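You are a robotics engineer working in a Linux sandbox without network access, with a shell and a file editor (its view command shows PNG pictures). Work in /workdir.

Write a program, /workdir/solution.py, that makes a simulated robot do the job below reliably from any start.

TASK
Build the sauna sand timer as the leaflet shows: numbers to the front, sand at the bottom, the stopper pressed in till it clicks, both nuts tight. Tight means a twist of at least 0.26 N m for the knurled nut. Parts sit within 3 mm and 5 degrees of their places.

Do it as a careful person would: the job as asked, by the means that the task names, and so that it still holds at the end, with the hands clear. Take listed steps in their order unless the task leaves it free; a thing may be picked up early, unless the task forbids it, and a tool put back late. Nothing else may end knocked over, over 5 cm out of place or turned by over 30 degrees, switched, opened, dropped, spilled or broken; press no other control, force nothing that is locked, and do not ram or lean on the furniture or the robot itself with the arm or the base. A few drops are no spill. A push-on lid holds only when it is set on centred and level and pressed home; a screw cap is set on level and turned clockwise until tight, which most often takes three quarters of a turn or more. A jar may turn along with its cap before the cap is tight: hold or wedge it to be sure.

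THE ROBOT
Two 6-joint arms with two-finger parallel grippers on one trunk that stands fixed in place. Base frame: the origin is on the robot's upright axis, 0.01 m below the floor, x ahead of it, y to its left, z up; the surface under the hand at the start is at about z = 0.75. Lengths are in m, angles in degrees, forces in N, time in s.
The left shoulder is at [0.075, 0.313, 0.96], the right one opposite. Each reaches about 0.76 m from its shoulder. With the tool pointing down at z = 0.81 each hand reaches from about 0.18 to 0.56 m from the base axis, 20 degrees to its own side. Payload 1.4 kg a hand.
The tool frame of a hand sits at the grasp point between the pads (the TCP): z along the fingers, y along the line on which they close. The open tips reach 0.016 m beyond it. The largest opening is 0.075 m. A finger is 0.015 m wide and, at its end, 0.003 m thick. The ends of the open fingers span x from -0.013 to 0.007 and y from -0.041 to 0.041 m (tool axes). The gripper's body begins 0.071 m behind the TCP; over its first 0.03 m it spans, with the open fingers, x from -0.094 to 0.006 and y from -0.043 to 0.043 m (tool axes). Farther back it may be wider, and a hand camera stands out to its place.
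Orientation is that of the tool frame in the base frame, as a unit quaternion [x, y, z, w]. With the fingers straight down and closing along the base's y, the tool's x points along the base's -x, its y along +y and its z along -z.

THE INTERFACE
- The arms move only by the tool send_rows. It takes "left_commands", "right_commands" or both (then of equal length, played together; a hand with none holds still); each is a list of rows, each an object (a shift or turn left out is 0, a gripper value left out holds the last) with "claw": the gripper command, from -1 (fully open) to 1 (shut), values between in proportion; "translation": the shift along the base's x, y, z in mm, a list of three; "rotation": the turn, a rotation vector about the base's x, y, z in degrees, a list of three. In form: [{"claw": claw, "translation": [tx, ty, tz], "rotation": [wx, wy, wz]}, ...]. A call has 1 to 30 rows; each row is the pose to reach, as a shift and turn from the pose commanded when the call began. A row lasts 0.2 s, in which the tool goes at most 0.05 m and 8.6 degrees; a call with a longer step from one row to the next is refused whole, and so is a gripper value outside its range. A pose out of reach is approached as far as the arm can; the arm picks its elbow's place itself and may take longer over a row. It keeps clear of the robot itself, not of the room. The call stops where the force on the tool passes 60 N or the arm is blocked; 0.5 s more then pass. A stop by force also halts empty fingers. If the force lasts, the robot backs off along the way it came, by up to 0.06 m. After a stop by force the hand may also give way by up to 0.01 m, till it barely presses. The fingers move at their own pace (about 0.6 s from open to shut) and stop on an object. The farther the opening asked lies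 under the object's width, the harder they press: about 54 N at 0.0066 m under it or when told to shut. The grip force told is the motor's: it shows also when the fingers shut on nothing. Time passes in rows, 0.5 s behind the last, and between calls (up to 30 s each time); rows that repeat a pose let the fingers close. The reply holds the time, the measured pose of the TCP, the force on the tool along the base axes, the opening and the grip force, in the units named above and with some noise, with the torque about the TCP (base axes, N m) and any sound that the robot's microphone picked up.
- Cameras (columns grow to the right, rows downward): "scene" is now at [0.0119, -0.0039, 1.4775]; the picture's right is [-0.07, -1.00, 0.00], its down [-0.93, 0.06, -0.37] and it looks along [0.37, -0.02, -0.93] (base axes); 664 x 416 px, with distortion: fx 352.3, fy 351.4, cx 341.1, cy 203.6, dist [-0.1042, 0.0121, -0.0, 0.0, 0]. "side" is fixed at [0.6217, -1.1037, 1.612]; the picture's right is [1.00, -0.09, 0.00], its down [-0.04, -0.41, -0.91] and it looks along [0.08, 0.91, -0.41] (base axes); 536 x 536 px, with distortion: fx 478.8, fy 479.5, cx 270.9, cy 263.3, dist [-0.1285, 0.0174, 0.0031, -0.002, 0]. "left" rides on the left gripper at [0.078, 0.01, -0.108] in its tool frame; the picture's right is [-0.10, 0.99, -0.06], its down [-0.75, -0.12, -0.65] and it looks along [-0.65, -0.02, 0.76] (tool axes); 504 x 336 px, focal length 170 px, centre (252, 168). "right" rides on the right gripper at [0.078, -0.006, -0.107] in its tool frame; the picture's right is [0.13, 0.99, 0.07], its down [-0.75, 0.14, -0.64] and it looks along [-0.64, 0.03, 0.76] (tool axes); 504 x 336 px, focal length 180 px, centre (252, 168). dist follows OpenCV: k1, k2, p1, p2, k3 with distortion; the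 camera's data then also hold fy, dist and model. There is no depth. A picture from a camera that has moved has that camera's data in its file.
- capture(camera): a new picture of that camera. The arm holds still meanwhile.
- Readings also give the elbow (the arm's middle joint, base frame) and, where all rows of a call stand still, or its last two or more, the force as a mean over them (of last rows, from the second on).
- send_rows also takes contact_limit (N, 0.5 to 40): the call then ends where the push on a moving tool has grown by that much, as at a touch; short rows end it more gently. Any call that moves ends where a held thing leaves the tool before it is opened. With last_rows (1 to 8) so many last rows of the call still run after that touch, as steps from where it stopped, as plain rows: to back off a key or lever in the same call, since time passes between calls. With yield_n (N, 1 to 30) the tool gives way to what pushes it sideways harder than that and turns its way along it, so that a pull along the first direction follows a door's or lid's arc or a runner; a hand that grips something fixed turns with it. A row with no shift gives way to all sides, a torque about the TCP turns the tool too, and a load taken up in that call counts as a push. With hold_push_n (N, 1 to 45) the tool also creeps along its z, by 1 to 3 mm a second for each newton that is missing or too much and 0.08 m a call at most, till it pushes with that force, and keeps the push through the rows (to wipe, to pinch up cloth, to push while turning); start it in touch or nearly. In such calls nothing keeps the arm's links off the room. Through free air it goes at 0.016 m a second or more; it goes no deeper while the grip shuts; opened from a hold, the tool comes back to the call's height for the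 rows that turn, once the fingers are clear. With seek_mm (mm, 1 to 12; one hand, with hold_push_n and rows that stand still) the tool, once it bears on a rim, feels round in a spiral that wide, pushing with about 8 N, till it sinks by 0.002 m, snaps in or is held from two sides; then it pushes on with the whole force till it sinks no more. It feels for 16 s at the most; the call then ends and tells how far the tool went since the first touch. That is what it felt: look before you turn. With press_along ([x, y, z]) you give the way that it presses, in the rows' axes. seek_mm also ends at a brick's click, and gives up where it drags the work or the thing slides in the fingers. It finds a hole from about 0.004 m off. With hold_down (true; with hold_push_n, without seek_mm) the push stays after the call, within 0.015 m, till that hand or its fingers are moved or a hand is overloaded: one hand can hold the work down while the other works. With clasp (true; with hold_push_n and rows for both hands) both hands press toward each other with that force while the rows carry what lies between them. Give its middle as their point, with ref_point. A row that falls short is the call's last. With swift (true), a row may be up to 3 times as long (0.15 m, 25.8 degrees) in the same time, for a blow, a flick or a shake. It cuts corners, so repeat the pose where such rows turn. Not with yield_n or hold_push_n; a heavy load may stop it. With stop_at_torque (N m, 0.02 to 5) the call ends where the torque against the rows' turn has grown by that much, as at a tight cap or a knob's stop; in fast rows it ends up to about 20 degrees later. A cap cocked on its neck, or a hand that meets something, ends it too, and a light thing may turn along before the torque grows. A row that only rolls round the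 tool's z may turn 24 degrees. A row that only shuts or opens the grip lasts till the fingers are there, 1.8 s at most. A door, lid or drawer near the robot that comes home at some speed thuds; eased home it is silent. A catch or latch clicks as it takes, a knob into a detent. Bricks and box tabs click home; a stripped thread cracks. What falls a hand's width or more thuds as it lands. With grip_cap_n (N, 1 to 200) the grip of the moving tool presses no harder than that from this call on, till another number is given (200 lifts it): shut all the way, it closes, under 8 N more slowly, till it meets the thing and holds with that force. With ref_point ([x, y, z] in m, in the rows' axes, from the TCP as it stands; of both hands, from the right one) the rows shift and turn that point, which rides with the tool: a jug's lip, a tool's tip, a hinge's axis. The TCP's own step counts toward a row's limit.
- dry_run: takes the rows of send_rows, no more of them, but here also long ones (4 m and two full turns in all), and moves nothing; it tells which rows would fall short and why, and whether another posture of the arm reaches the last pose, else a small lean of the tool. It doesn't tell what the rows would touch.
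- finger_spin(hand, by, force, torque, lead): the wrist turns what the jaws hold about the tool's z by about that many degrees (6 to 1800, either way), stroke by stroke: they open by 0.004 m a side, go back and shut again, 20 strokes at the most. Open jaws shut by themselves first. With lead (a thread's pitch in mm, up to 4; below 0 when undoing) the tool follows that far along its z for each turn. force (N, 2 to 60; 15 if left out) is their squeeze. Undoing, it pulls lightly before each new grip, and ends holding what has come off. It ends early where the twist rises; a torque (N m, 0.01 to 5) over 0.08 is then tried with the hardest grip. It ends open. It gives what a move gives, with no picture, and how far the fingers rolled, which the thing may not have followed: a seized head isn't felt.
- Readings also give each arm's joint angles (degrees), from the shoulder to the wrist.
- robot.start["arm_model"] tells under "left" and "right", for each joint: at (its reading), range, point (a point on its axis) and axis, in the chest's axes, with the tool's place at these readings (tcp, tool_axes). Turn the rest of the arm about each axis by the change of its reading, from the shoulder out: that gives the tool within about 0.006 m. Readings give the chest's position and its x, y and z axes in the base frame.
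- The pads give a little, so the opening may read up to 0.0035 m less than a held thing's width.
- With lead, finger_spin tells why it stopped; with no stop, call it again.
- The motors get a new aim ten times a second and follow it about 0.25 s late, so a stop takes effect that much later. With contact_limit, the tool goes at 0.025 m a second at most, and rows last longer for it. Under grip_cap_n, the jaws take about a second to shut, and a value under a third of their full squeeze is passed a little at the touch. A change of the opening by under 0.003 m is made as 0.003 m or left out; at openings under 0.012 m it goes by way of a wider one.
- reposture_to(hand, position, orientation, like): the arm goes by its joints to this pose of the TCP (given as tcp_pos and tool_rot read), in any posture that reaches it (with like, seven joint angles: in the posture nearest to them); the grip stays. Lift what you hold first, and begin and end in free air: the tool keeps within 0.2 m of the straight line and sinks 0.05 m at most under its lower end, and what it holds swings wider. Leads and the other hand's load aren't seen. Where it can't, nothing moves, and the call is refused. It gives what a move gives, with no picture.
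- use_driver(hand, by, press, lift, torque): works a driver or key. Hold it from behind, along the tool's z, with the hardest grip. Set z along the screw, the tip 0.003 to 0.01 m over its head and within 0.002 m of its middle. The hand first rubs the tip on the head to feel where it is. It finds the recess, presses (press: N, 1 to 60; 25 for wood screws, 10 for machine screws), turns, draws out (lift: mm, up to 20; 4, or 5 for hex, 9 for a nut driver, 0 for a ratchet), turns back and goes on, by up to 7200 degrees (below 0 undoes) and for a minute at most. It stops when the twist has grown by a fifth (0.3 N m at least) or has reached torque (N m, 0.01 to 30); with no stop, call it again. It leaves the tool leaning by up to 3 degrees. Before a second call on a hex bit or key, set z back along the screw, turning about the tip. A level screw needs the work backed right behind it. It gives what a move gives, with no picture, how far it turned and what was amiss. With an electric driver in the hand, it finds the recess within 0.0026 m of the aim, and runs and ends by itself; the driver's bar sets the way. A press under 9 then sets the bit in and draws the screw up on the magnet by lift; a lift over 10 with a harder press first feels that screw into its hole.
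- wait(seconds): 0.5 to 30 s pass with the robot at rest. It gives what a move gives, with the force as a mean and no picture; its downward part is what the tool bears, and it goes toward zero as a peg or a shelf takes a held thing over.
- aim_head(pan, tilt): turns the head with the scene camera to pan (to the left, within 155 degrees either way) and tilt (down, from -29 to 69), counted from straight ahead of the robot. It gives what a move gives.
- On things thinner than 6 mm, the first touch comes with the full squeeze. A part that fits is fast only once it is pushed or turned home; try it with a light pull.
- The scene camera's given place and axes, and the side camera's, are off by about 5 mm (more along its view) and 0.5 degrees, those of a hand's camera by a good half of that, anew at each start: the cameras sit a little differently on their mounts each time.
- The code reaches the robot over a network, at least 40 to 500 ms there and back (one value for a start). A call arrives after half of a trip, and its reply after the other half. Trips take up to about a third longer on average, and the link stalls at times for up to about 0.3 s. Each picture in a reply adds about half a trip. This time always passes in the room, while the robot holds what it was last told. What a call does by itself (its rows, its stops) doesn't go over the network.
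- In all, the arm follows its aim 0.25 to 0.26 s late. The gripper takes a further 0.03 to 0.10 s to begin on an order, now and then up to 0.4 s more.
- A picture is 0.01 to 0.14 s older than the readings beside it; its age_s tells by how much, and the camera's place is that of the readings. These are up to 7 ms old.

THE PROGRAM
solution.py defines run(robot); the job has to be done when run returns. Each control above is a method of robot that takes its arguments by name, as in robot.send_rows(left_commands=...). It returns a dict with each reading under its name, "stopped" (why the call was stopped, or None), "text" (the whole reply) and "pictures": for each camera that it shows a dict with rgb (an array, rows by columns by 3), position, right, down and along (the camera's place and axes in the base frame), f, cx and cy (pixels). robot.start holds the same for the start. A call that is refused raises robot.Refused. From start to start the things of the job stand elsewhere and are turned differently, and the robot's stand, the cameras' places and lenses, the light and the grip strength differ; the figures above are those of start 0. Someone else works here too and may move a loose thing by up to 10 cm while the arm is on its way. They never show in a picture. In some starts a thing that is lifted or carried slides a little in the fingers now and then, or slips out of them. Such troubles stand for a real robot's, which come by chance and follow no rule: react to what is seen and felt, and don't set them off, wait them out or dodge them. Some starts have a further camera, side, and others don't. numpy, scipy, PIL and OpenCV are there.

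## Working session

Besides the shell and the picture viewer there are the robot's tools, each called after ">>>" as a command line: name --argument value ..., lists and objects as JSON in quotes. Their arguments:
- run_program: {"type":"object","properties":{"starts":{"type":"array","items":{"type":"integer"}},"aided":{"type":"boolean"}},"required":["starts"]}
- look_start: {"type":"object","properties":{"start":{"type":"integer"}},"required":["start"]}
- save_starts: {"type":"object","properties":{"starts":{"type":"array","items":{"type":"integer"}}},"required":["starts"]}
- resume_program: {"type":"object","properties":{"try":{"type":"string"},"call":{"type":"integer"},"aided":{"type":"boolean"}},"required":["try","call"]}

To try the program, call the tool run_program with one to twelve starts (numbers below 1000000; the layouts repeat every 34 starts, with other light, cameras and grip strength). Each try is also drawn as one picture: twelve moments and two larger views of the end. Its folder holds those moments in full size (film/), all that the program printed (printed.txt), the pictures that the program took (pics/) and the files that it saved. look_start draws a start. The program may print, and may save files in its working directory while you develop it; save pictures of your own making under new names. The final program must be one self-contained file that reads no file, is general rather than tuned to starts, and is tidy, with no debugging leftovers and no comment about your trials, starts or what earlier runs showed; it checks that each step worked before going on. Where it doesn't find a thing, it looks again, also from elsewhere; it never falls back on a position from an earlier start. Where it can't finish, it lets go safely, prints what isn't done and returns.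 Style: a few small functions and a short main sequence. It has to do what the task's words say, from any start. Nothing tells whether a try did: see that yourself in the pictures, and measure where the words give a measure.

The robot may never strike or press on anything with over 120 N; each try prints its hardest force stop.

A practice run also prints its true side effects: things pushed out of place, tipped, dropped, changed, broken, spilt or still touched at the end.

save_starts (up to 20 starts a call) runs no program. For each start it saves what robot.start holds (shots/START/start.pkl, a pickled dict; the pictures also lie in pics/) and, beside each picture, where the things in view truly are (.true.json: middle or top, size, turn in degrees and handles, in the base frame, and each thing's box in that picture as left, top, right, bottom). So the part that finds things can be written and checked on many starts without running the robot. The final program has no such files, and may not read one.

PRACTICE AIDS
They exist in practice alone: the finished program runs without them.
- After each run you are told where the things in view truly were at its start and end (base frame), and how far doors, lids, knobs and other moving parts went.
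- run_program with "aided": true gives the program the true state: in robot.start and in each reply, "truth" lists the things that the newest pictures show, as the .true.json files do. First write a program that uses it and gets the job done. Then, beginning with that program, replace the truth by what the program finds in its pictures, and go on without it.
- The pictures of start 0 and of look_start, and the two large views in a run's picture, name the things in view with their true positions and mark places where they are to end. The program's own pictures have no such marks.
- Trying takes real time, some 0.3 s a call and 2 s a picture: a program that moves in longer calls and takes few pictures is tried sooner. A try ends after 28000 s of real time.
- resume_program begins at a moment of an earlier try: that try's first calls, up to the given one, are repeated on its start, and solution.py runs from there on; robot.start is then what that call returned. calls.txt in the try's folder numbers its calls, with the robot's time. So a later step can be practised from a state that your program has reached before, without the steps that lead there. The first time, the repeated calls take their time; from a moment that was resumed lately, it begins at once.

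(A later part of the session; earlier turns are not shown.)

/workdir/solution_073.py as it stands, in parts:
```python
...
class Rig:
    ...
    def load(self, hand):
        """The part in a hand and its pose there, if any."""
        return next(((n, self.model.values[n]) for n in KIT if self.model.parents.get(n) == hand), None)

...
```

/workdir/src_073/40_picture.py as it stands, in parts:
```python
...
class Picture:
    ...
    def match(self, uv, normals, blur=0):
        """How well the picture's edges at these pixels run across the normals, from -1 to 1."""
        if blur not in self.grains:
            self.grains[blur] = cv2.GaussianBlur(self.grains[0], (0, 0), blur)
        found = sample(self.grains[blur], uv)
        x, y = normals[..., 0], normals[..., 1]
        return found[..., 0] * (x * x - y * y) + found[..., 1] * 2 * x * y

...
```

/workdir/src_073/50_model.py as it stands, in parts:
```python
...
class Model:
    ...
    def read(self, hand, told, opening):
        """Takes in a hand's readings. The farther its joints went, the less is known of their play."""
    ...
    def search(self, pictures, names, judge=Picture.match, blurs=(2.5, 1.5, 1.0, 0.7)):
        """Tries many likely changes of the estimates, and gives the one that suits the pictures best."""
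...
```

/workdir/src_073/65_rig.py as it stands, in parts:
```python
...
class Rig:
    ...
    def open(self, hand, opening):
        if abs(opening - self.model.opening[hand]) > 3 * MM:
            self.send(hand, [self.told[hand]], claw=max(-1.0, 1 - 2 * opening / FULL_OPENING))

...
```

```bash
cd /workdir/dev; cat dbg.py; cat lib.py; cat t_prod.py; cat ../src/87*.py | grep -n "say("; grep -c "> prod_scale" ../runs/07[012]_*/log.txt | tr '\n' ' '
```

```text
# ---- practice harness
import pickle, time, traceback, base64, zlib, os
np.set_printoptions(precision=2, suppress=True, linewidth=200)
_LOG = []; _TXT = open('log.txt', 'w')
def say(*a): a[0] is None or print(f'[{_Spy.calls}]', *[round(float(x), 2) if isinstance(x, (float, np.floating)) else '(' + ' '.join(f'{v:.1f}' for v in x.ravel()) + ')' if isinstance(x, np.ndarray) else x for x in a], file=_TXT, flush=True)
_T0 = time.time(); _TROUBLES = [0]; _SC = [0]
class _Spy:
    calls = 0
    def __init__(s, robot): s.r = robot; s.extra = 'clock' not in robot.start; s.start = robot.wait(seconds=0.5) if s.extra else robot.start; s.Refused = robot.Refused
    def __getattr__(s, n):
        def f(**kw):
            if time.time() - _T0 > 60 * globals().get('MINUTES', 45) or _TROUBLES[0] > globals().get('TROUBLES', 2): raise RuntimeError('cap')
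            o = getattr(s.r, n)(**kw); _Spy.calls += 1
            if n == 'capture' and o.get('truth'):
                for t in o['truth']:
                    if t['name'] == 'minute scale' and _RIG[0].model.parents.get('scale') == 'base' and _SC[-1] != (t['centre'], t['tilt']): _SC.append((t['centre'], t['tilt'])); say('TRUE scale', *_SC[-1])
            _LOG.append(('call', _Spy.calls, n, kw, dict(o)))
            if n != 'capture':
                extra = [l for l in o['text'].split('\n') if not l.startswith(('clock', 'left_', 'right_', 'chest', 'head pan', 'left joints', 'right joints', 'truth', 'stops so far'))]
                if extra: say('TEXT', extra)
            return o
        return f
_RIG = [None]
def snap(tag):
    rig = _RIG[0]; d = {k: v for k, v in vars(rig).items() if k not in ('robot', 'model', 'reply')}
    _LOG.append(('snap', _Spy.calls, tag, copy.deepcopy({k: v for k, v in vars(rig.model).items() if k != 'parts'}), copy.deepcopy(d)))
_send = Rig.send
def _s(self, *a, **k):
    snap('send'); return _send(self, *a, **k)
Rig.send = _s
_pic = Rig.picture
def _p(self, *a, **k):
    snap('pic'); return _pic(self, *a, **k)
Rig.picture = _p
_init = Rig.__init__
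def _i(self, robot):
    _init(self, robot); _RIG[0] = self
    if _STATE:
        _Spy.calls, m, d = pickle.loads(zlib.decompress(base64.b64decode(_STATE[min(_STATE, key=lambda c: abs(c - robot.start['clock']))]))); vars(self.model).update(m); vars(self).update(d); self.take_in(robot.start); _Spy.calls += robot.extra
Rig.__init__ = _i
def _trace(name):
    g = globals()[name]
    def f(*a, **k):
        args = [x for x in a if isinstance(x, str)]; t = time.process_time(); snap(name + ' ' + ' '.join(args)); say('>', name, *args, *([f'{(time.time() - _T0) / 60:.1f} min'] if name in ('mount', 'tighten', 'straighten') else [])); _TROUBLES[0] += name == 'back_off'
        try: r = g(*a, **k)
        except Trouble as e: say('!', name, *args, e); raise
        if isinstance(r, (bool, np.bool_)): say('<', name, *args, r)
        return r
    globals()[name] = f; f.__name__ = name
for _n in _TRACE:
    if _n in globals(): _trace(_n)
STEPS = [(n, s and globals()[s.__name__]) for n, s in STEPS]
_survey, _fit, _STEP, _insert = survey, fit, [0], insert
def survey(rig):
    if 'board' not in rig.model.values: _survey(rig)
def fit(rig, name, finish):
    if rig.model.parts[name] == ON_PEG: return _fit(rig, name, finish)
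    _STEP[0] += 1
    if _STEP[0] <= getattr(rig, 'stage', 0) or _STEP[0] in globals().get('SKIP', ()): return
    if 'DROP' in globals():
        try: _fit(rig, name, None)
        except Trouble:
            for h in HANDS:
                if rig.load(h): let_go(rig, rig.load(h)[0])
    else: _fit(rig, name, finish)
    rig.stage = _STEP[0]
    if _STEP[0] == 14 and globals().get('FORWARD'):
        say('FORWARD test'); hand, touch = prodding_pose(rig.model, 1); make_finger(rig, hand)
        goal = lambda d: place_of(rig.model, 'scale') @ pose((0, d, 0)) @ touch
        rig.travel(hand, goal(STAND_OFF))
        for d in (12, 4, 0, -2, -4, -6, -7):
            if lean_of_scale(rig, hand) < -2.5 * MM: break
            rig.nudge(hand, 0.8 * (goal(d * MM) - rig.model.where(hand))[:3, 3])
        rig.slide(hand, pose((goal(STAND_OFF) - goal(0))[:3, 3]) @ rig.command(hand), 0.004)
        _fit(rig, name, finish)
def insert(rig, name, spin):
    if name in globals().get('DROP', ()):
        DROP.remove(name); hand = rig.model.parents[name]; d = np.random.default_rng(_Spy.calls).normal(size=2) * 0.006
        rig.rise(hand, 0.06); rig.open(hand, rig.model.opening[hand] + 0.008)
        rig.rise(hand, 0.07); rig.shut(hand, 20); raise Trouble('DROPPED')
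    _insert(rig, name, spin)
_run = run
def run(robot):
    global _T0; _T0 = time.time()
    _LOG.append(('call', 0, 'start', {}, dict(robot.start)))
    try: _run(_Spy(robot))
    except Exception: say(traceback.format_exc()); print(traceback.format_exc()[-200:])
    finally:
        snap('end'); say('cpu', round(time.process_time())); pickle.dump(_LOG, open('log.pkl', 'wb'))
import sys; sys.path.insert(0,'/workdir/dev')
from u import *
import time
say=print
for _f in sorted(glob.glob('/workdir/src/*.py')): exec(compile(open(_f).read(),_f,'exec'))
def tpose(o,h): return pose(o[h+'_tcp_pos'],Rotation.from_quat(o[h+'_tool_rot']).as_matrix())
def draw(m,p,names,s=3,box=None):
    im=cv2.resize((255*(p.rgb[...,::-1]/255)**.7).astype(np.uint8),None,fx=s,fy=s,interpolation=cv2.INTER_CUBIC)
    for o in m.outlines([p],names):
        for u in o.uv: cv2.circle(im,tuple((((u+.5)*s-.5)*16).astype(int)),8 if s<4 else 20,(255,0,255),-1,cv2.LINE_AA,4)
    if box is not None:
        c=p.project(carry(inverse(m.camera_frame(p)[0]),box[0]))*s; im=cv2.getRectSubPix(im,box[1],tuple(np.round(c)+.5))
    return im if p.camera=='scene' else im[::-1,::-1].copy()

def rundir(r): return sorted(glob.glob(f'/workdir/runs/{r}'))[-1] if '_' in r else sorted(glob.glob(f'/workdir/runs/*_start{r}'))[-1]
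def load(r): return pickle.load(open(rundir(r)+'/log.pkl','rb'))
def model_of(e):
    return revive(e[3])
def revive(v):
    m=Model(); vars(m).update(copy.deepcopy(v))
    for h in HANDS:
        if h+' stray' not in m.values: m.put(h+' stray',np.zeros(3),np.zeros(3))
    return m
def views(L):
    "call number, picture, and the model as it was when the arm next moved"
    for i,e in enumerate(L):
        if e[0]=='call' and e[2]=='capture':
            s=next((x for x in L[i:] if x[0]=='snap' and x[2] in('send','end')),None)
            yield e[1],(lambda e=e:Picture(e[3]['camera'],e[4]['pictures'][e[3]['camera']])),s,e[4].get('truth')
def true_err(m,TT):
    out={}
    for n in KIT:
        c=[T for t,T in TT.items() if kind(t)==kind(n)]
        if n in m.values and c and n not in('board','base'):
            E=m.where(n,'base'); out[n]=min(((E[:3,3]-(inverse(TT['base'])@T)[:3,3])*1000 for T in c),key=np.linalg.norm)
    return out
def rig_at(L,c,tag=None):
    e=[x for x in L if x[0]=='snap' and x[1]==c and (tag is None or x[2].startswith(tag))][-1]
    rig=Rig.__new__(Rig); rig.model=model_of(e); vars(rig).update(copy.deepcopy(e[4])); rig.drive=lambda h,p,**k: print('drive',h,len(p)); return rig
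def why(rig,hand,T):
    model,room,load=rig.model,Room(rig.model,hand),rig.load(hand)
    gap=lambda at,l=load: room.gap(lifted(at,-SAG),model.opening[hand],l)
    print('ends',[(e[:3,3],gap(e),gap(e,None)) for e in (model.where(hand),T)])
    for height in room.floor+np.arange(0.05,0.4,0.04):
        path=route(model,hand,T,height); print(round(height-room.floor,2),[int(1000*gap(model.hand_at(hand,j))) for j in path])
def heading(T): return np.arctan2(T[1,0],T[0,0])
class Tape:
    "a robot that gives the recorded replies from a call on"
    Refused=KeyError
    def __init__(s,L,c): s.c=iter([e for e in L if e[0]=='call' and e[1]>=c])
    def __getattr__(s,n): return lambda **k: next(s.c)[4]
def looks(L):
    "the call number of each look's wait, its cameras and the truth"
    C=[e for e in L if e[0]=='call']
    for i,e in enumerate(C):
        if e[2]=='wait':
            cs=list(itertools.takewhile(lambda x:x[2]=='capture',C[i+1:]))
            if cs: yield e[1],[x[3]['camera'] for x in cs],{t['name']:t for x in cs for t in x[4].get('truth') or []}
def rig_for_look(L,c):
    rig=rig_at(L,c,'pic'); rig.robot=Tape(L,c); return rig
from t_plan import *
def assembled(i,upto=99):
    m=truth_model(i)
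    for n in list(PARTS)[:upto]: m.put(n,pose(np.array(PARTS[n].place)*MM*m.size),doubt(1,1,1,1),'base')
    return m
if __name__=='__main__':
  for i in map(int,sys.argv[2:]):
    m=assembled(i); way=int(sys.argv[1]); P=m.where('scale'); out=[]
    for hand in HANDS:
        room=Room(m,hand,ignore=(*HANDS,'scale')); s=SIDE[hand]
        for h,yaw,pitch,roll,x in itertools.product((95,75,55,35) if way<0 else (95,75),range(50,101,7) if way>0 else range(-20,50,8),(0,15,30,45),(0,45,90,-45,-90),(17,21)):
            T=P@tool_pose(np.array((-s*x,0,h))*MM*m.size,(90-yaw*s)*DEG,pitch*DEG)@turn(2,roll*s*DEG)@pose((-.001,0,-.014))
            c=np.vstack([carry(inverse(P)@T,FINGER[k].cloud) for k in (1,-1)]); c=c[(abs(c[:,0])<.026*m.size)&(c[:,2]<.106*m.size)]
            T=pose(P[:3,1]*way*(.0024-(c[:,1]*way).min()))@T
            e=min(ease(m,hand,T),ease(m,hand,pose(P[:3,1]*way*.02)@T))
            if e>0: out.append((min(e*.008,room.gap(T,0)),hand[0],h,yaw,pitch,roll,x))
    out.sort(reverse=True); print(i,P[:2,3].round(2),*[f'{o[0]*1000:.1f}{o[1:]}'.replace(' ','') for o in out[:2]],'| r0',*[f'{o[0]*1000:.1f}{o[1:]}'.replace(' ','') for o in out if o[5]==0][:1],flush=True)
12:    say('leans', *[f'{t.values["scale"][1, 2] / DEG:.1f}:{s:.0f}' for s, t in trials])
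14:    say('lean', carry(inverse(place) @ model.values["scale"], KIT["scale"].middle)[1] / MM, sighting(model, pictures, "scale"))
32:        say(' prod', distance / MM, (inverse(place_of(model, "scale")) @ model.where(hand) - touch)[:3, 3] / MM, rig.force(hand))
51:        say(' rock', left / MM, rig.force(hand))
../runs/070_start256/log.txt:1 ../runs/070_start259/log.txt:8 ../runs/070_start261/log.txt:3 ../runs/070_start263/log.txt:0 ../runs/070_start266/log.txt:2 ../runs/070_start268/log.txt:2 ../runs/070_start269/log.txt:1 ../runs/070_start270/log.txt:3 ../runs/070_start271/log.txt:0 ../runs/070_start274/log.txt:2 ../runs/070_start275/log.txt:0 ../runs/070_start284/log.txt:3 ../runs/071_start256/log.txt:2 ../runs/071_start272/log.txt:0 ../runs/071_start273/log.txt:2 ../runs/071_start274/log.txt:0 ../runs/071_start276/log.txt:1 ../runs/071_start277/log.txt:1 ../runs/071_start278/log.txt:1 ../runs/071_start279/log.txt:1 ../runs/071_start280/log.txt:1 ../runs/071_start281/log.txt:0 ../runs/071_start282/log.txt:0 ../runs/071_start283/log.txt:1 ../runs/072_start285/log.txt:0 ../runs/072_start286/log.txt:2 ../runs/072_start287/log.txt:5 ../runs/072_start288/log.txt:2 ../runs/072_start289/log.txt:3 ../runs/072_start290/log.txt:1 ../runs/072_start291/log.txt:2 ../runs/072_start292/log.txt:1 ../runs/072_start293/log.txt:3 ../runs/072_start294/log.txt:0 ../runs/072_start295/log.txt:4 ../runs/072_start296/log.txt:3 
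```

```bash
cd /workdir/runs; for r in 06[5-8]_* 07[012]_*; do [ -f $r/log.txt ] && python - $r <<'E'
import sys,re
r=sys.argv[1]; t=open(r+'/log.txt').read()
i=t.rfind('> tighten nut 2')
if i<0: sys.exit()
t=t[i:]
ev=re.findall(r'\[(\d+)\] +> (prod_scale|rock_back|straighten)',t)
print(r,' '.join(f'{n[:4]}@{c}' for c,n in ev))
E
done
```

```text
067_start212 stra@692
067_start228 stra@701 prod@706
067_start229 stra@878 prod@882
067_start230 stra@659 prod@664
067_start235 stra@945 prod@948 stra@960 prod@964 stra@984 rock@988 prod@1008 prod@1037
067_start238 stra@798 prod@802
067_start239 stra@876 prod@880
067_start240 stra@816
067_start242 stra@939
067_start243 stra@833 prod@837
067_start244 stra@1022 prod@1026
068_start245 stra@879 prod@883
068_start246 stra@731 prod@735
068_start247 stra@883 prod@887
068_start248 stra@885
068_start249 stra@742 prod@746 rock@780 prod@801
068_start251 stra@675
068_start252 stra@924 rock@927 prod@946
068_start253 stra@698
068_start254 stra@855
068_start255 stra@924
070_start256 stra@849 rock@853 prod@870 stra@893
070_start259 stra@919 prod@923 prod@950 prod@982 prod@1007 prod@1037 stra@1074 rock@1079 prod@1100 rock@1126
070_start261 stra@806 prod@809 prod@826
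070_start263 stra@830
070_start266 stra@849 prod@853 stra@873 prod@877
070_start268 stra@806 prod@811
070_start269 stra@790 prod@793
070_start270 stra@931 prod@935
070_start271 stra@705
070_start275 stra@1051
070_start284 stra@1043 prod@1047
071_start256 stra@890 prod@894 rock@930 prod@949
071_start272 stra@810
071_start273 stra@919 prod@923
071_start274 stra@743
071_start276 stra@882 rock@886 prod@907
071_start277 stra@980
071_start278 stra@1091
071_start279 stra@875 prod@879
071_start280 stra@762 prod@767
071_start281 stra@927
071_start282 stra@796
071_start283 stra@839
072_start285 stra@767
072_start286 stra@926 prod@929
072_start287 stra@758 prod@763 prod@792 stra@820 rock@823 prod@842 rock@869 prod@889
072_start288 stra@818
072_start289 stra@887 rock@891 prod@909
072_start290 stra@782 rock@786 prod@805
072_start291 stra@841
072_start292 stra@795 prod@799
072_start293 stra@929
072_start294 stra@827
072_start295 stra@937
072_start296 stra@759 prod@764 rock@796 prod@816
```

```bash
cd /workdir/dev; cat > t_pr2.py <<'E'
import sys,re,glob
for r in sorted(sum([glob.glob(f'/workdir/runs/{p}_*/log.txt') for p in sys.argv[2:]],[])):
    t=open(r).read(); i=t.rfind('> tighten nut 2')
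    if sys.argv[1]=='end':
        if i<0 and '> survey' in t and '> take' in t: continue
        t=t[max(i,0):]
    else: t=t[:i]
    for part in re.split(r'(?=\[\d+\] > (?:prod_scale|rock_back))',t)[1:]:
        head=re.match(r'\[(\d+)\] > (\w+)',part); out=[]; tilt=None
        for l in part.split('\n')[1:]:
            if m:=re.search(r'TRUE scale .*\] ([\d.]+)',l): tilt=m[1]
            if m:=re.search(r' prod (\S+) \((\S+) (\S+)',l): d=m[3]
            if '> come_close' in l: out.append('|'); d=''
            if m:=re.search(r'\] lean (\S+)',l):
                out.append(f'{d}:{float(m[1]):.1f}'+(f'[{float(tilt):.0f}]' if tilt else '')); tilt=None
                if '|' in out: break
            if '] ! ' in l: out.append('!')
        print(r.split('/')[3][1:3],r.split('/')[3][9:],head[1],head[2][:4],*out)
E
python t_pr2.py end 067 068 070 071 072
```

```text
67 228 706 prod 3.6:4.7[6] 3.3:4.5[5] 1.8:3.1[4] 2.1:3.2 -0.2:1.6[2] -1.1:0.0[0] | :-0.5
67 229 882 prod 3.3:5.0 2.5:3.5[4] 2.3:3.3 2.1:3.3 0.9:2.1[3] -0.9:-0.3[0] | :-0.7
67 230 664 prod 4.3:4.7 3.4:4.6 1.6:2.2[3] 1.3:2.2 0.5:1.1[2] -1.0:-0.7[0] | :-0.9
67 235 948 prod 5.4:2.1 ! ! | :4.0
67 235 964 prod 4.8:6.1 3.2:4.9 1.1:-4.8[4] ! ! | :-3.8[4]
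67 235 988 rock | :4.7[6]
67 235 1008 prod 4.8:4.9 2.8:3.1[4] 2.1:2.3[3] 2.1:2.3 -0.4:0.3[1] | :4.4[6]
67 235 1037 prod 4.6:4.0[4] 3.7:3.7[4] 1.3:1.6[2] 1.0:1.5 1.7:1.8 -1.4:-0.2[0] | :-0.6
67 238 802 prod 4.6:4.0[5] 3.0:3.0[3] 2.9:2.9 1.0:1.5[2] 0.6:1.5 -0.4:-3.8[4] | :-1.0
67 239 880 prod 3.2:4.7 4.1:4.7 3.1:4.4[5] 0.2:1.8[2] 0.4:1.6 -1.3:-0.1[0] | :-0.7
67 243 837 prod 4.3:4.8 2.8:4.0[5] 1.9:3.5[4] 1.5:2.5[3] 0.4:1.5[2] -0.7:-0.2[0] | :-0.7
67 244 1026 prod 4.3:5.3 3.3:5.3 2.2:3.7[5] 1.9:3.3[4] 0.1:2.1[3] -1.0:-0.2[0] | :-0.7
68 245 883 prod 4.8:4.9 3.4:4.4[5] 2.1:3.6[4] 1.3:2.4[3] 0.9:2.1[2] -1.4:-0.1[0] | :-0.5
68 246 735 prod 4.2:4.7[5] 3.5:4.8 1.2:2.4[3] 1.2:2.4 0.2:1.6[2] -1.3:-0.1[0] | :-0.7
68 247 887 prod 4.5:5.0 3.1:5.0 1.5:3.8[4] 1.5:3.7 0.4:2.7[3] -0.9:1.6[2] -2.0:-0.9[0] | :-0.3
68 249 746 prod 3.9:5.1 3.5:5.0 2.7:4.5[5] 1.7:2.7[4] 0.5:2.0[3] -0.6:1.0[2] -2.2:-1.0[1] | :-2.2[2]
68 249 780 rock | :4.5[6]
68 249 801 prod 4.2:5.1 3.5:4.9[6] 1.9:3.1[4] 1.9:3.0 0.0:1.3[2] -1.2:-0.4[0] | :-1.0
68 252 927 rock | :4.8[6]
68 252 946 prod 3.9:5.4 4.0:5.4 2.1:3.3[4] 0.8:2.9[3] 0.0:1.6[2] -0.8:0.2[0] | :-0.3
70 256 853 rock | :4.7[7]
70 256 870 prod 4.5:5.0 3.5:4.9[6] 2.5:3.5[5] 1.2:-2.0[4] ! ! | :-0.4[4]
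70 259 923 prod 5.1:4.4 3.3:3.1[4] 1.0:1.0[2] 0.9:0.7 | :3.9[6]
70 259 950 prod 3.9:3.7[5] 2.6:2.8[4] 2.6:2.5 1.5:1.4[3] -0.1:0.5[2] | :4.2[6]
70 259 982 prod 3.7:3.8[5] 4.2:3.6 2.6:2.1[3] 0.7:0.6[2] | :4.0[6]
70 259 1007 prod 3.0:3.2[4] 3.8:2.9 2.2:2.2[3] 1.4:1.3[2] 0.7:0.7[2] | :4.1[6]
70 259 1037 prod 4.4:3.8[5] 3.4:2.7[4] 2.0:2.0[3] 2.3:1.7 -0.3:4.0[1] -0.6:4.2 -2.3:4.3 -2.3:4.8 ! ! | :-4.0[4]
70 259 1079 rock | :2.0[3]
70 259 1100 prod 4.7:2.3 4.1:2.4 1.8:2.2 0.4:-3.7[4] | :-3.8
70 259 1126 rock | :1.9[3]
70 261 809 prod 4.3:-3.9[5] | :5.0[6]
70 261 826 prod 4.2:4.1[5] 2.8:3.6[4] 2.3:3.0[3] 1.7:2.0[3] 0.2:1.5[2] -1.6:0.3[0] | :0.0
70 266 853 prod 4.2:3.9[5] 2.7:2.6[3] 1.8:4.9 ! ! | :4.5[6]
70 266 877 prod 4.4:5.1 2.0:3.5[4] 1.5:2.9[3] 1.4:2.9 0.3:2.0[2] -0.4:0.2[0] | :-0.8
70 268 811 prod 4.2:4.3[5] 3.8:4.1 2.4:3.9[4] 0.9:4.2[3] 0.6:4.2[2] -0.8:0.2[0] | :-0.6
70 269 793 prod 4.6:5.0 3.0:4.9 2.0:3.9[4] 1.2:2.9[3] 0.3:1.9[2] -1.2:-0.8[0] | :-0.6
70 270 935 prod 3.7:4.5[5] 3.9:4.2[5] 2.1:3.2[4] 1.2:2.1[3] 0.4:1.4[2] 0.0:1.4 -1.0:-0.1[0] | :-0.6
70 284 1047 prod 5.1:4.5 2.8:4.9 1.4:3.4[4] 1.4:3.2 0.1:2.0[2] -0.8:-1.2[0] | :-0.9
71 256 894 prod 4.2:7.0 2.5:4.0[5] 2.5:3.6[4] 0.4:2.1[2] 0.1:1.7[2] 0.2:1.6 -2.0:-3.0[1] | :-2.0[2]
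71 256 930 rock | :4.6[6]
71 256 949 prod 3.9:4.7 2.0:3.5[4] 2.3:3.5 1.4:2.8[3] 1.3:2.6 -1.4:-1.1[1] | :-1.4
71 273 923 prod 5.0:5.9 3.3:4.1[4] 2.6:3.6[4] 1.5:2.8[3] 0.3:2.2[2] -1.2:0.5[0] | :0.3
71 276 886 rock | :4.7[6]
71 276 907 prod 4.1:5.1 3.7:5.0 1.9:3.9[4] 1.6:3.6 -0.4:2.0[2] -1.6:-0.7[0] | :-0.8
71 279 879 prod 4.5:6.6 3.1:5.0 2.4:3.5[4] 1.0:2.9[3] -0.2:1.7[2] -0.2:1.7 -1.0:-1.2[1] | :-1.2
71 280 767 prod 4.7:5.2 3.3:4.8[5] 1.9:3.5[4] 1.0:2.4[3] 0.1:1.7[2] -0.4:-0.2[0] | :-0.8
72 286 929 prod 5.7:5.4 2.7:4.8[5] 2.4:4.7 1.6:2.8[3] -0.7:1.2[1] -1.0:-0.2[0] | :-0.1
72 287 763 prod 4.9:4.2[5] 3.0:3.5[4] 3.1:3.3 1.1:1.8[2] 0.5:-4.5[2] | :4.4[6]
72 287 792 prod 3.7:4.4 4.0:4.7 1.7:4.5[5] 0.2:6.0[3] -0.7:5.7[2] ! ! | :-4.0[4]
72 287 823 rock | :2.6[3]
72 287 842 prod 4.3:3.2 3.9:3.2 1.7:2.6[3] 0.8:-3.4[4] | :-3.7
72 287 869 rock | :2.8[4]
72 287 889 prod 4.1:3.4 3.0:3.2 2.0:2.5[3] 1.7:2.5 -0.5:-1.5[1] | :-1.3
72 289 891 rock | :4.7[6]
72 289 909 prod 3.8:5.3 4.3:5.2 1.4:3.5[4] 1.6:3.5 0.1:1.8[2] 0.1:2.2 -2.4:0.2[0] | :-0.2
72 290 786 rock | :4.8[6]
72 290 805 prod 5.4:4.9 3.2:4.4[5] 2.0:3.4[4] 0.7:1.9[2] -0.6:-0.8[0] | :-0.7
72 292 799 prod 5.8:4.8 2.2:3.2[4] 2.1:3.2 1.0:2.2[3] 0.8:1.9 -1.4:-0.5[0] | :-0.9
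72 296 764 prod 3.8:4.2[5] 2.7:3.4[4] 2.6:3.4 1.6:2.5[3] 0.4:1.6[2] -1.4:-3.5[4] | :-3.5
72 296 796 rock | :3.0[3]
72 296 816 prod 4.1:3.3 4.6:3.2 2.0:3.1[3] 0.4:0.1[0] | :-1.2
```

```bash
cd /workdir; cat > solution.py <<'E'
import pickle
def run(robot):
    out=[dict(robot.start)]
    for cam in ("left","scene"):
        out.append(dict(robot.capture(camera=cam)))
        print([(t['name'],t['centre'],t.get('tilt')) for t in out[-1].get('truth') or [] if t['name'] in ('minute scale','timer crossbar','timer base')])
    out.append(dict(robot.wait(seconds=3)))
    print({k:v for k,v in out[-1].items() if k.startswith(('left','right'))})
    for cam in ("left","scene"):
        out.append(dict(robot.capture(camera=cam)))
        print([(t['name'],t['centre'],t.get('tilt')) for t in out[-1].get('truth') or [] if t['name'] in ('minute scale','timer crossbar','timer base')])
    pickle.dump(out,open('probe.pkl','wb'))
E
```

```text
(no output)
```

>>> resume_program --try "073_start303" --call 1165 --aided true

```text
start 303: the program ran to its end; ended at 2278 s after 5 calls; force stops 0; side effects: timer base tipped; picture: runs/074_start303/film.png
truly, at the start (base frame, m): minute scale middle [0.616, 0.158, 0.793], turned 89.0 degrees; sand glass middle [0.618, 0.058, 0.8], turned 24.0 degrees; spindle middle [0.494, 0.166, 0.79], turned 32.0 degrees; spindle middle [0.492, 0.097, 0.79], turned -31.0 degrees; timer crossbar middle [0.536, -0.348, 0.757], turned -154.0 degrees; timer washer middle [0.46, -0.332, 0.752], turned 69.0 degrees; timer washer middle [0.448, -0.397, 0.752], turned -97.0 degrees; rubber stopper middle [0.448, -0.258, 0.753], turned -84.0 degrees; knurled nut middle [0.382, -0.336, 0.751], turned 43.0 degrees; knurled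 nut middle [0.363, -0.39, 0.751], turned 98.0 degrees
truly, at the end (base frame, m): minute scale middle [0.478, -0.087, 0.784], turned -115.0 degrees; sand glass middle [0.478, -0.087, 0.766], turned 82.0 degrees; spindle middle [0.499, -0.037, 0.765], turned 72.0 degrees; spindle middle [0.455, -0.134, 0.766], turned -119.0 degrees; timer crossbar middle [0.428, -0.063, 0.764], turned -115.0 degrees; timer washer middle [0.397, -0.108, 0.763], turned -114.0 degrees; timer washer middle [0.442, -0.011, 0.763], turned -118.0 degrees; rubber stopper middle [0.418, -0.058, 0.763], turned -117.0 degrees; knurled nut middle [0.432, -0.007, 0.762], turned 63.0 degrees; knurled nut middle [0.387, -0.104, 0.762], turned -117.0 degrees; timer base middle [0.474, -0.084, 0.769], turned -115.0 degrees; sand timer kit board middle [0.502, -0.105, 0.751], turned -100.0 degrees; timer leaflet middle [0.828, -0.164, 0.864], turned -106.0 degrees; sauna pail kit board middle [0.497, -0.105, 0.474], turned -100.0 degrees
[('minute scale', [0.478, -0.087, 0.784], 98), ('timer crossbar', [0.428, -0.063, 0.764], 93), ('timer base', [0.474, -0.084, 0.769], 93)]
[('minute scale', [0.478, -0.087, 0.784], 98), ('timer crossbar', [0.428, -0.063, 0.764], 93), ('timer base', [0.474, -0.084, 0.769], 93)]
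{'left_tcp_pos': [0.5745, -0.0977, 0.8848], 'left_tool_rot': [0.021, -0.691, 0.717, -0.095], 'left_ft_force': [-2.7, 1.6, 0.8], 'left_mean force': [-2.59, 1.14, 0.98], 'left_ft_torque': [0.0, -0.05, 0.03], 'left_gripper_width': 0.0, 'left_finger_force': 16.7, 'left_joint angles': [23.1, 82.3, 0.0, 49.9, -47.0, 32.5, 88.3], 'left_elbow': [0.3189, 0.1891, 0.995], 'right_tcp_pos': [0.3073, -0.5411, 1.0007], 'right_tool_rot': [0.239, 0.953, -0.051, 0.18], 'right_ft_force': [0.4, -0.7, 0.5], 'right_mean force': [1.0, -0.79, 0.38], 'right_ft_torque': [-0.03, -0.03, 0.05], 'right_gripper_width': 0.0, 'right_finger_force': 7.5, 'right_joint angles': [-44.9, 6.0, 0.0, 93.7, 59.4, 84.5, -15.8], 'right_elbow': [0.094, -0.3339, 1.2231]}
[('minute scale', [0.478, -0.087, 0.784], 98), ('timer crossbar', [0.428, -0.063, 0.764], 93), ('timer base', [0.474, -0.084, 0.769], 93)]
[('minute scale', [0.478, -0.087, 0.784], 98), ('timer crossbar', [0.428, -0.063, 0.764], 93), ('timer base', [0.474, -0.084, 0.769], 93)]
```

```bash
cd /workdir; cp solution_073.py solution.py; ls runs/074_start303 runs/074_start303/pics runs/074_start303/film | tail -40 | tr '\n' ' '; grep -n "^STAND_OFF\|STAND_OFF =" solution.py; python - <<'E'
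import json,pickle,numpy as np
np.set_printoptions(precision=4,suppress=True)
for n in (1204,1210,1213,1216,1219,1222):
    j=json.load(open(f'/workdir/runs/073_start303/pics/{n}_left.json')); print(n,np.array(j['position']),np.array(j['along']),np.array(j['right']))
o=pickle.load(open('/workdir/runs/074_start303/probe.pkl','rb'))
j=o[1]['pictures']['left']; print('now ',np.array(j['position']),np.array(j['along']),np.array(j['right']))
print(o[0]['text'])
import cv2
a=[cv2.imread(f'/workdir/runs/073_start303/pics/{n}_left.png') for n in (1204,1219,1222)]+[j['rgb'][...,::-1]]
a=[cv2.resize((255*(x[::-1,::-1]/255)**.7).astype(np.uint8),None,fx=1.8,fy=1.8,interpolation=cv2.INTER_CUBIC) for x in a]
cv2.imwrite('/workdir/pics/b.png',np.vstack([np.hstack(a[:2]),np.hstack(a[2:])]))
E
```

```text
runs/074_start303: calls.txt film film.png pics printed.txt probe.pkl solution.py  runs/074_start303/film: 00_0s.png 01_63s.png 02_129s.png 03_224s.png 04_353s.png 05_551s.png 06_842s.png 07_1046s.png 08_1289s.png 09_1587s.png 10_2058s.png 11_2278s.png  runs/074_start303/pics: 1235_left.json 1235_left.png 1236_scene.json 1236_scene.png 1238_left.json 1238_left.png 1239_scene.json 1239_scene.png 1437:STAND_OFF = 0.025
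1204 [0.4909 0.0008 0.8335] [ 0.7781 -0.6198  0.1026] [ 0.0976 -0.042  -0.9943]
1210 [0.4671 0.0042 0.8303] [ 0.778  -0.6238  0.0738] [ 0.0689 -0.0321 -0.9971]
1213 [0.4597 0.0061 0.8329] [ 0.7798 -0.6228  0.0639] [ 0.0593 -0.0281 -0.9978]
1216 [0.4585 0.0062 0.834 ] [ 0.781  -0.6218  0.0571] [ 0.0528 -0.0254 -0.9983]
1219 [0.4568 0.0061 0.8354] [ 0.7829 -0.6202  0.049 ] [ 0.0452 -0.0218 -0.9987]
1222 [0.4554 0.0058 0.8372] [ 0.7836 -0.6198  0.0433] [ 0.0398 -0.0197 -0.999 ]
now  [ 0.4818 -0.0054  0.8611] [ 0.7755 -0.6207  0.1155] [ 0.1094 -0.0482 -0.9928]
clock: 2273.9
left_tcp_pos: [0.5745, -0.0977, 0.8846]
left_tool_rot: [0.021, -0.691, 0.717, -0.095]
left_ft_force: [-3.0, 1.2, 1.6]
left_ft_torque: [-0.02, -0.07, 0.03]
left_gripper_width: 0.0
left_finger_force: 17.3
left_joint angles: [23.1, 82.3, 0.0, 49.9, -47.0, 32.5, 88.3]
left_elbow: [0.3189, 0.1891, 0.995]
right_tcp_pos: [0.3073, -0.5411, 1.0007]
right_tool_rot: [0.239, 0.953, -0.051, 0.18]
right_ft_force: [0.7, -1.5, 0.2]
right_ft_torque: [-0.02, -0.02, 0.0]
right_gripper_width: 0.0
right_finger_force: 7.4
right_joint angles: [-44.9, 6.0, 0.0, 93.7, 59.4, 84.5, -15.8]
right_elbow: [0.094, -0.3339, 1.2231]
left joints allow a turn about the tool's z of: [200.0, -30.0]
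chest position: [-0.0001, -0.0001, 0.96]
chest axes: [[1.0, 0.0, 0.0], [0.0, 1.0, 0.0], [0.0, 0.0, 1.0]]
head pan, tilt: [4.9, 55.0]
heard: thud
```

View /workdir/pics/b.png

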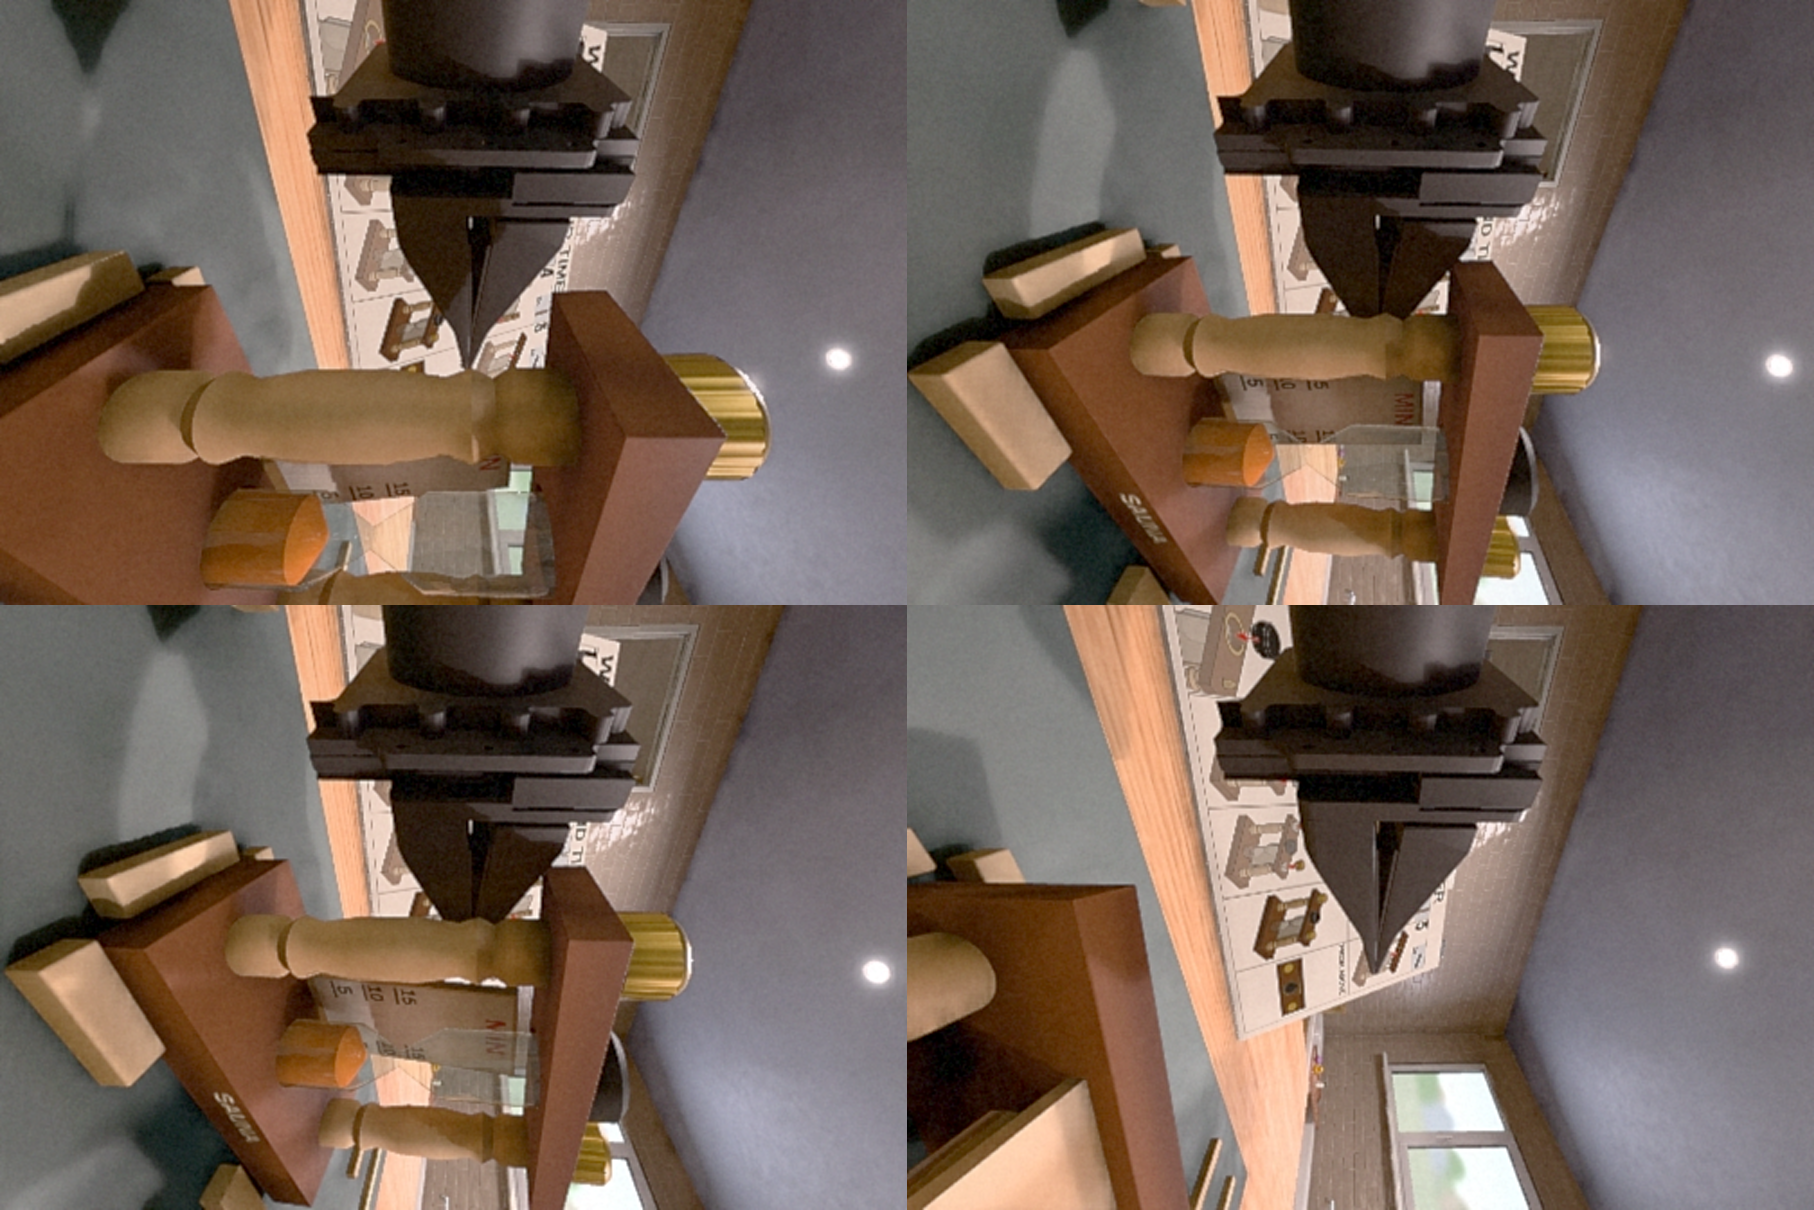

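```bash
cd /workdir; python - <<'E'
import cv2,numpy as np
ims=[]
for n,h,x in ((1024,'right',130),(1053,'left',395),(1073,'right',130),(1098,'left',400),(1120,'right',135),(1178,'right',115),(1198,'right',125)):
    im=cv2.imread(f'/workdir/runs/073_start303/pics/{n}_{h}.png')[::-1,::-1][130:336,x-40:x+40]
    im=cv2.resize((255*(im/255)**.7).astype(np.uint8),None,fx=3.4,fy=3.4,interpolation=cv2.INTER_CUBIC); cv2.putText(im,str(n),(4,20),0,.7,(0,255,255),2); ims.append(im)
cv2.imwrite('/workdir/pics/b.png',np.hstack(ims))
E
sed -n 819,886p solution.py; sed -n 1741,1753p solution.py; cat src/87*.py | sed -n 1,75p; cat dev/t_plan.py | head -30; nproc
```

```text
def shown(model, picture, name, points):
    """The pixels of those points, given in a thing's frame, that the picture shows."""
    camera, points = model.camera_frame(picture)[0], carry(model.where(name), points)
    seen = carry(inverse(camera), points)
    uv = picture.project(seen)
    return uv[picture.shows(uv) & (seen[:, 2] > 0) & ~model.hidden(camera[:3, 3], points)]


def edge_lengths(model, pictures, name):
    """How much of a thing's outline the pictures bear out, and how much of it should show."""
    found = expected = 0
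    for o in model.outlines(pictures, [name]):
        shares = 1 / np.exp(-0.5 * ((o.uv[:, None] - o.uv) ** 2).sum(2) / 1.5 ** 2).sum(1)
        found, expected = found + shares @ o.picture.match(o.uv, o.normals), expected + shares.sum()
    return found, expected


def sighting(model, pictures, name):
    """How well a thing's edges show where it is thought to be; NaN if it is out of sight."""
    found, expected = edge_lengths(model, pictures, name)
    return found / expected if expected > 4 else np.nan


def is_seen(model, pictures, name):
    return sighting(model, pictures, name) > CLEAR[kind(name)]


def is_gone(model, pictures, name):
    return sighting(model, pictures, name) < min(0.6 * CLEAR[kind(name)], 0.24)


def find_mat(model, picture):
    """A camera's first fit, which may start far off: by the mat's colour, then by its edges."""
    rough, step = model.copy(), 0
    for blurs in ((14, 8, 4, 2), (6, 4, 2, 1.5), (4, 3, 2, 1.5)):
        step = step + rough.search([picture], ["mat"], Picture.mat_edge, blurs)
        rough.shift(model.values, step)
        rough.spread = rough.spread / 5
    names = [name for name in KIT if name in model.values]
    model.fit([picture], names, step=step + rough.search([picture], names))


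def fitted(model, picture, names):
    """A copy of the model fitted to those things that are still there, and how well the board and base then show."""
    step, rough, trial = model.search([picture], names), model.copy(), model.copy()
    rough.shift(model.values, step)
    there = [o.name for o in rough.outlines([picture], names) if picture.match(o.uv, o.normals, 1.0).mean() > 0.15]
    if there:
        trial.fit([picture], there, step=step)
    found, expected = np.sum([edge_lengths(trial, [picture], name) for name in ("board", "base")], 0)
    return (found + 30) / (expected + 40), trial


def align(model, picture, unsure=()):
    """Fits the model to all that the picture shows. If that goes badly, the hand may have strayed unusually far."""
    names = [name for name in KIT if name in model.values and name not in unsure]
    names += [name for name, (hand, _) in FINGERS.items() if hand == picture.camera]
    trials, loose = [fitted(model, picture, names)], model.copy()
    while picture.camera in HANDS and len(trials) < 3 and trials[-1][0] < 0.6:
        loose.loosen(picture.camera + " stray", 3 * len(trials) * STRAY)
        loose.loosen(picture.camera + " play", JOINT_PLAY)
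        score, trial = fitted(loose, picture, names)
        trials.append((score - 0.06, trial))
    model.adopt(max(trials, key=score_of)[1])
    mat = shown(model, picture, "board", grid(0.32, 0.135, 0.015))
    if len(mat) > 50:
        model.mat_tint[picture.camera] = np.median(sample(picture.tint, mat), 0)

def bring_camera(rig, name, targets, along):
    """Brings a hand's camera to where it sees some points at a part along a line. Gives that hand."""
    score, T, hand = max(((*view_pose(rig.model, hand, name, targets, along), hand) for hand in HANDS), key=score_of)
    if not score:
        raise Trouble("no camera gets close enough")
    rig.travel(hand, T)
    return hand


def come_close(rig, name, along):
    points = KIT[name].cloud[::len(KIT[name].cloud) // 100]
    return bring_camera(rig, name, carry(rig.model.where(name), points * rig.model.size), along)

# ---------------------------------------------------------------- keeping the scale upright

def lean_of_scale(rig, hand):
    """Looks how far the scale's middle lies behind its place. Its slot is wide enough for it to lean either way."""
    model, pictures, trials = rig.model, rig.look(hand, unsure=["scale"]), []
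    place = inverse(model.where("base")) @ place_of(model, "scale")
    for lean in np.linspace(-6, 6, 7) * DEG:
        trial = model.copy()
        trial.put("scale", place @ turn(0, lean), doubt(0.4, 0.3, 1.5, 0.5) * (1, 1, 1, 1, 0.1, 1), "base")
        trial.fit(pictures, ["scale"])
        trials.append((edge_lengths(trial, pictures, "scale")[0], trial))
    say('leans', *[f'{t.values["scale"][1, 2] / DEG:.1f}:{s:.0f}' for s, t in trials])
    model.adopt(max(trials, key=score_of)[1])
    say('lean', carry(inverse(place) @ model.values["scale"], KIT["scale"].middle)[1] / MM, sighting(model, pictures, "scale"))
    if not is_seen(model, pictures, "scale"):
        raise Trouble("the scale can't be seen in its slot")
    return carry(inverse(place) @ model.values["scale"], KIT["scale"].middle)[1]


def prod_scale(rig, way, enough):
    """Pushes the scale from behind (1) or from the front (-1), bit by bit, till only so much of its lean is left."""
    model, (hand, touch) = rig.model, prodding_pose(rig.model, way)

    def goal(distance):
        return place_of(model, "scale") @ pose((0, way * distance, 0)) @ touch

    make_finger(rig, hand)
    rig.travel(hand, goal(STAND_OFF))
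    rig.look(hand, unsure=["scale"])
    for distance in np.array([15, 9, 6, *np.arange(4, -4.1, -1)]) * MM:
        rig.nudge(hand, 0.8 * (goal(distance) - model.where(hand))[:3, 3])
        say(' prod', distance / MM, (inverse(place_of(model, "scale")) @ model.where(hand) - touch)[:3, 3] / MM, rig.force(hand))
        if distance < 5 * MM and way * lean_of_scale(rig, hand) < enough:
            break
    rig.slide(hand, pose((goal(STAND_OFF) - goal(0))[:3, 3]) @ rig.command(hand), 0.004)


def rock_back(rig):
    """Tips the built timer back a little, since no finger gets in front of the scale any more."""
    model, base = rig.model, rig.model.where("base")
    hand, T = steepest_pose(model, carry(base, np.array((0, -45, 118)) * MM * model.size))
    room, along = Room(model, hand, ignore=HANDS), base[:3, :3] @ unit(np.array([0, 1, 0.38]))
    touch = min((pose(base[:3, 1] * reach * MM) @ T for reach in range(25)), key=lambda at: abs(room.gap(at, 0)))
    make_finger(rig, hand)
    rig.travel(hand, lifted(T, 0.012))
    rig.look(hand)
    rig.settle(hand, FINGERTIP, T @ FINGERTIP, 2 * MM)
    start = rig.command(hand)
    for _ in range(10):
        left = 0.009 - (model.where(hand) - touch)[:3, 3] @ along
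        say(' rock', left / MM, rig.force(hand))
        if left < 0.7 * MM:
            break
        rig.slide(hand, pose(along * np.clip(0.6 * left, 1.5 * MM, 0.01)) @ rig.command(hand), 2 * MM)
    rig.slide(hand, start, 2 * MM)
    model.loosen("base", NUDGED)


def straighten(rig, name):
    """Looks at the scale from the side, and stands it up if it leans. If it falls back, the next push goes farther."""
    model, way, enough = rig.model, 0, 0
    for upright in np.linspace(1.7, 2.4, 8) * MM:
        lean = lean_of_scale(rig, come_close(rig, name, model.where("base")[:3, 0]))
        if abs(lean) < upright:
            return
        way, enough = np.sign(lean), enough - 0.7 * MM if np.sign(lean) == way else 0.9 * MM
        if way < 0 and model.parents["crossbar"] == "base":
            rock_back(rig)
        else:
            prod_scale(rig, way, enough)


def faces_front(rig):
    read_scale(rig)
    return np.diag(rig.model.values["scale"]).min() > 0
from lib import *
import lib
def truth_model(i):
    TT,k=layout(i); m=Model(); m.values['size'][0]=k
    for h in HANDS: m.read(h,PARKED[h],.075); m.put(h+' lens',pose((.078,0,-.108),np.array([[0,1,0],[-.76,0,-.65],[-.65,0,.76]]).T),doubt(1,1,1,1),h)
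    m.put('board',TT['board'],doubt(1,1,1,1))
    for a in('spindle','washer','nut'):
        if (inverse(TT['board'])@TT[a+' 1'])[0,3]**2>(inverse(TT['board'])@TT[a+' 2'])[0,3]**2: TT[a+' 1'],TT[a+' 2']=TT[a+' 2'],TT[a+' 1']
    TT['crossbar'][2,3]=TT['board'][2,3]+.008*k
    for n in ['base',*PARTS]: m.put(n,inverse(TT['board'])@TT[n],doubt(1,1,1,1),'board')
    return m
def pit(T): return round(np.degrees(np.arcsin(-T[2,2])))
if __name__=='__main__':
  lib.say=lambda *a:0
  for i in map(int,sys.argv[1:]):
    m=truth_model(i); t0=time.time(); out=[]
    for n in list(PARTS)[:int(os.environ.get("N",99))]:
        s=n[:2]+':'
        try:
            if n=='scale' and direct_grip(m,n).score<GOOD_ENOUGH:
                m.parts[PROP]=ON_PEG; g=direct_grip(m,PROP); s+=f'(peg {is_pegged(m):d} {g.hand[0]}{g.score*100:.0f}/{pit(g.pose)})'
                if g.score>.1: m.put(PROP,pose(np.array(ON_PEG.place)*MM*m.size),doubt(1,1,1,1),'board')
                m.parts[PROP]=PARTS[PROP]
            for leg in range(4):
                g=choose_grip(m,n); s+=f'{g.hand[0]}{g.score*100:.0f}/{pit(g.pose)}'+('w' if n=='crossbar' and g.width<.03 else 'f' if g.width<.006 else '')
                m.put(n,inverse(g.pose),np.zeros(6),g.hand); m.opening[g.hand]=g.width
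                if g.firm and best_spin(m,n,way_in(m,n))[0]>.05: break
                at=inverse(m.where('board'))@choose_stopover(m,n,np.eye(4)); m.put(n,at,np.zeros(6),'board'); s+=f'>{at[0,3]*1000:.0f},{heading(at)/DEG:.0f}>'
        except Trouble as e: s+='FAIL'
        m.put(n,pose(np.array(PARTS[n].place)*MM*m.size),doubt(1,1,1,1),'base')
2
```

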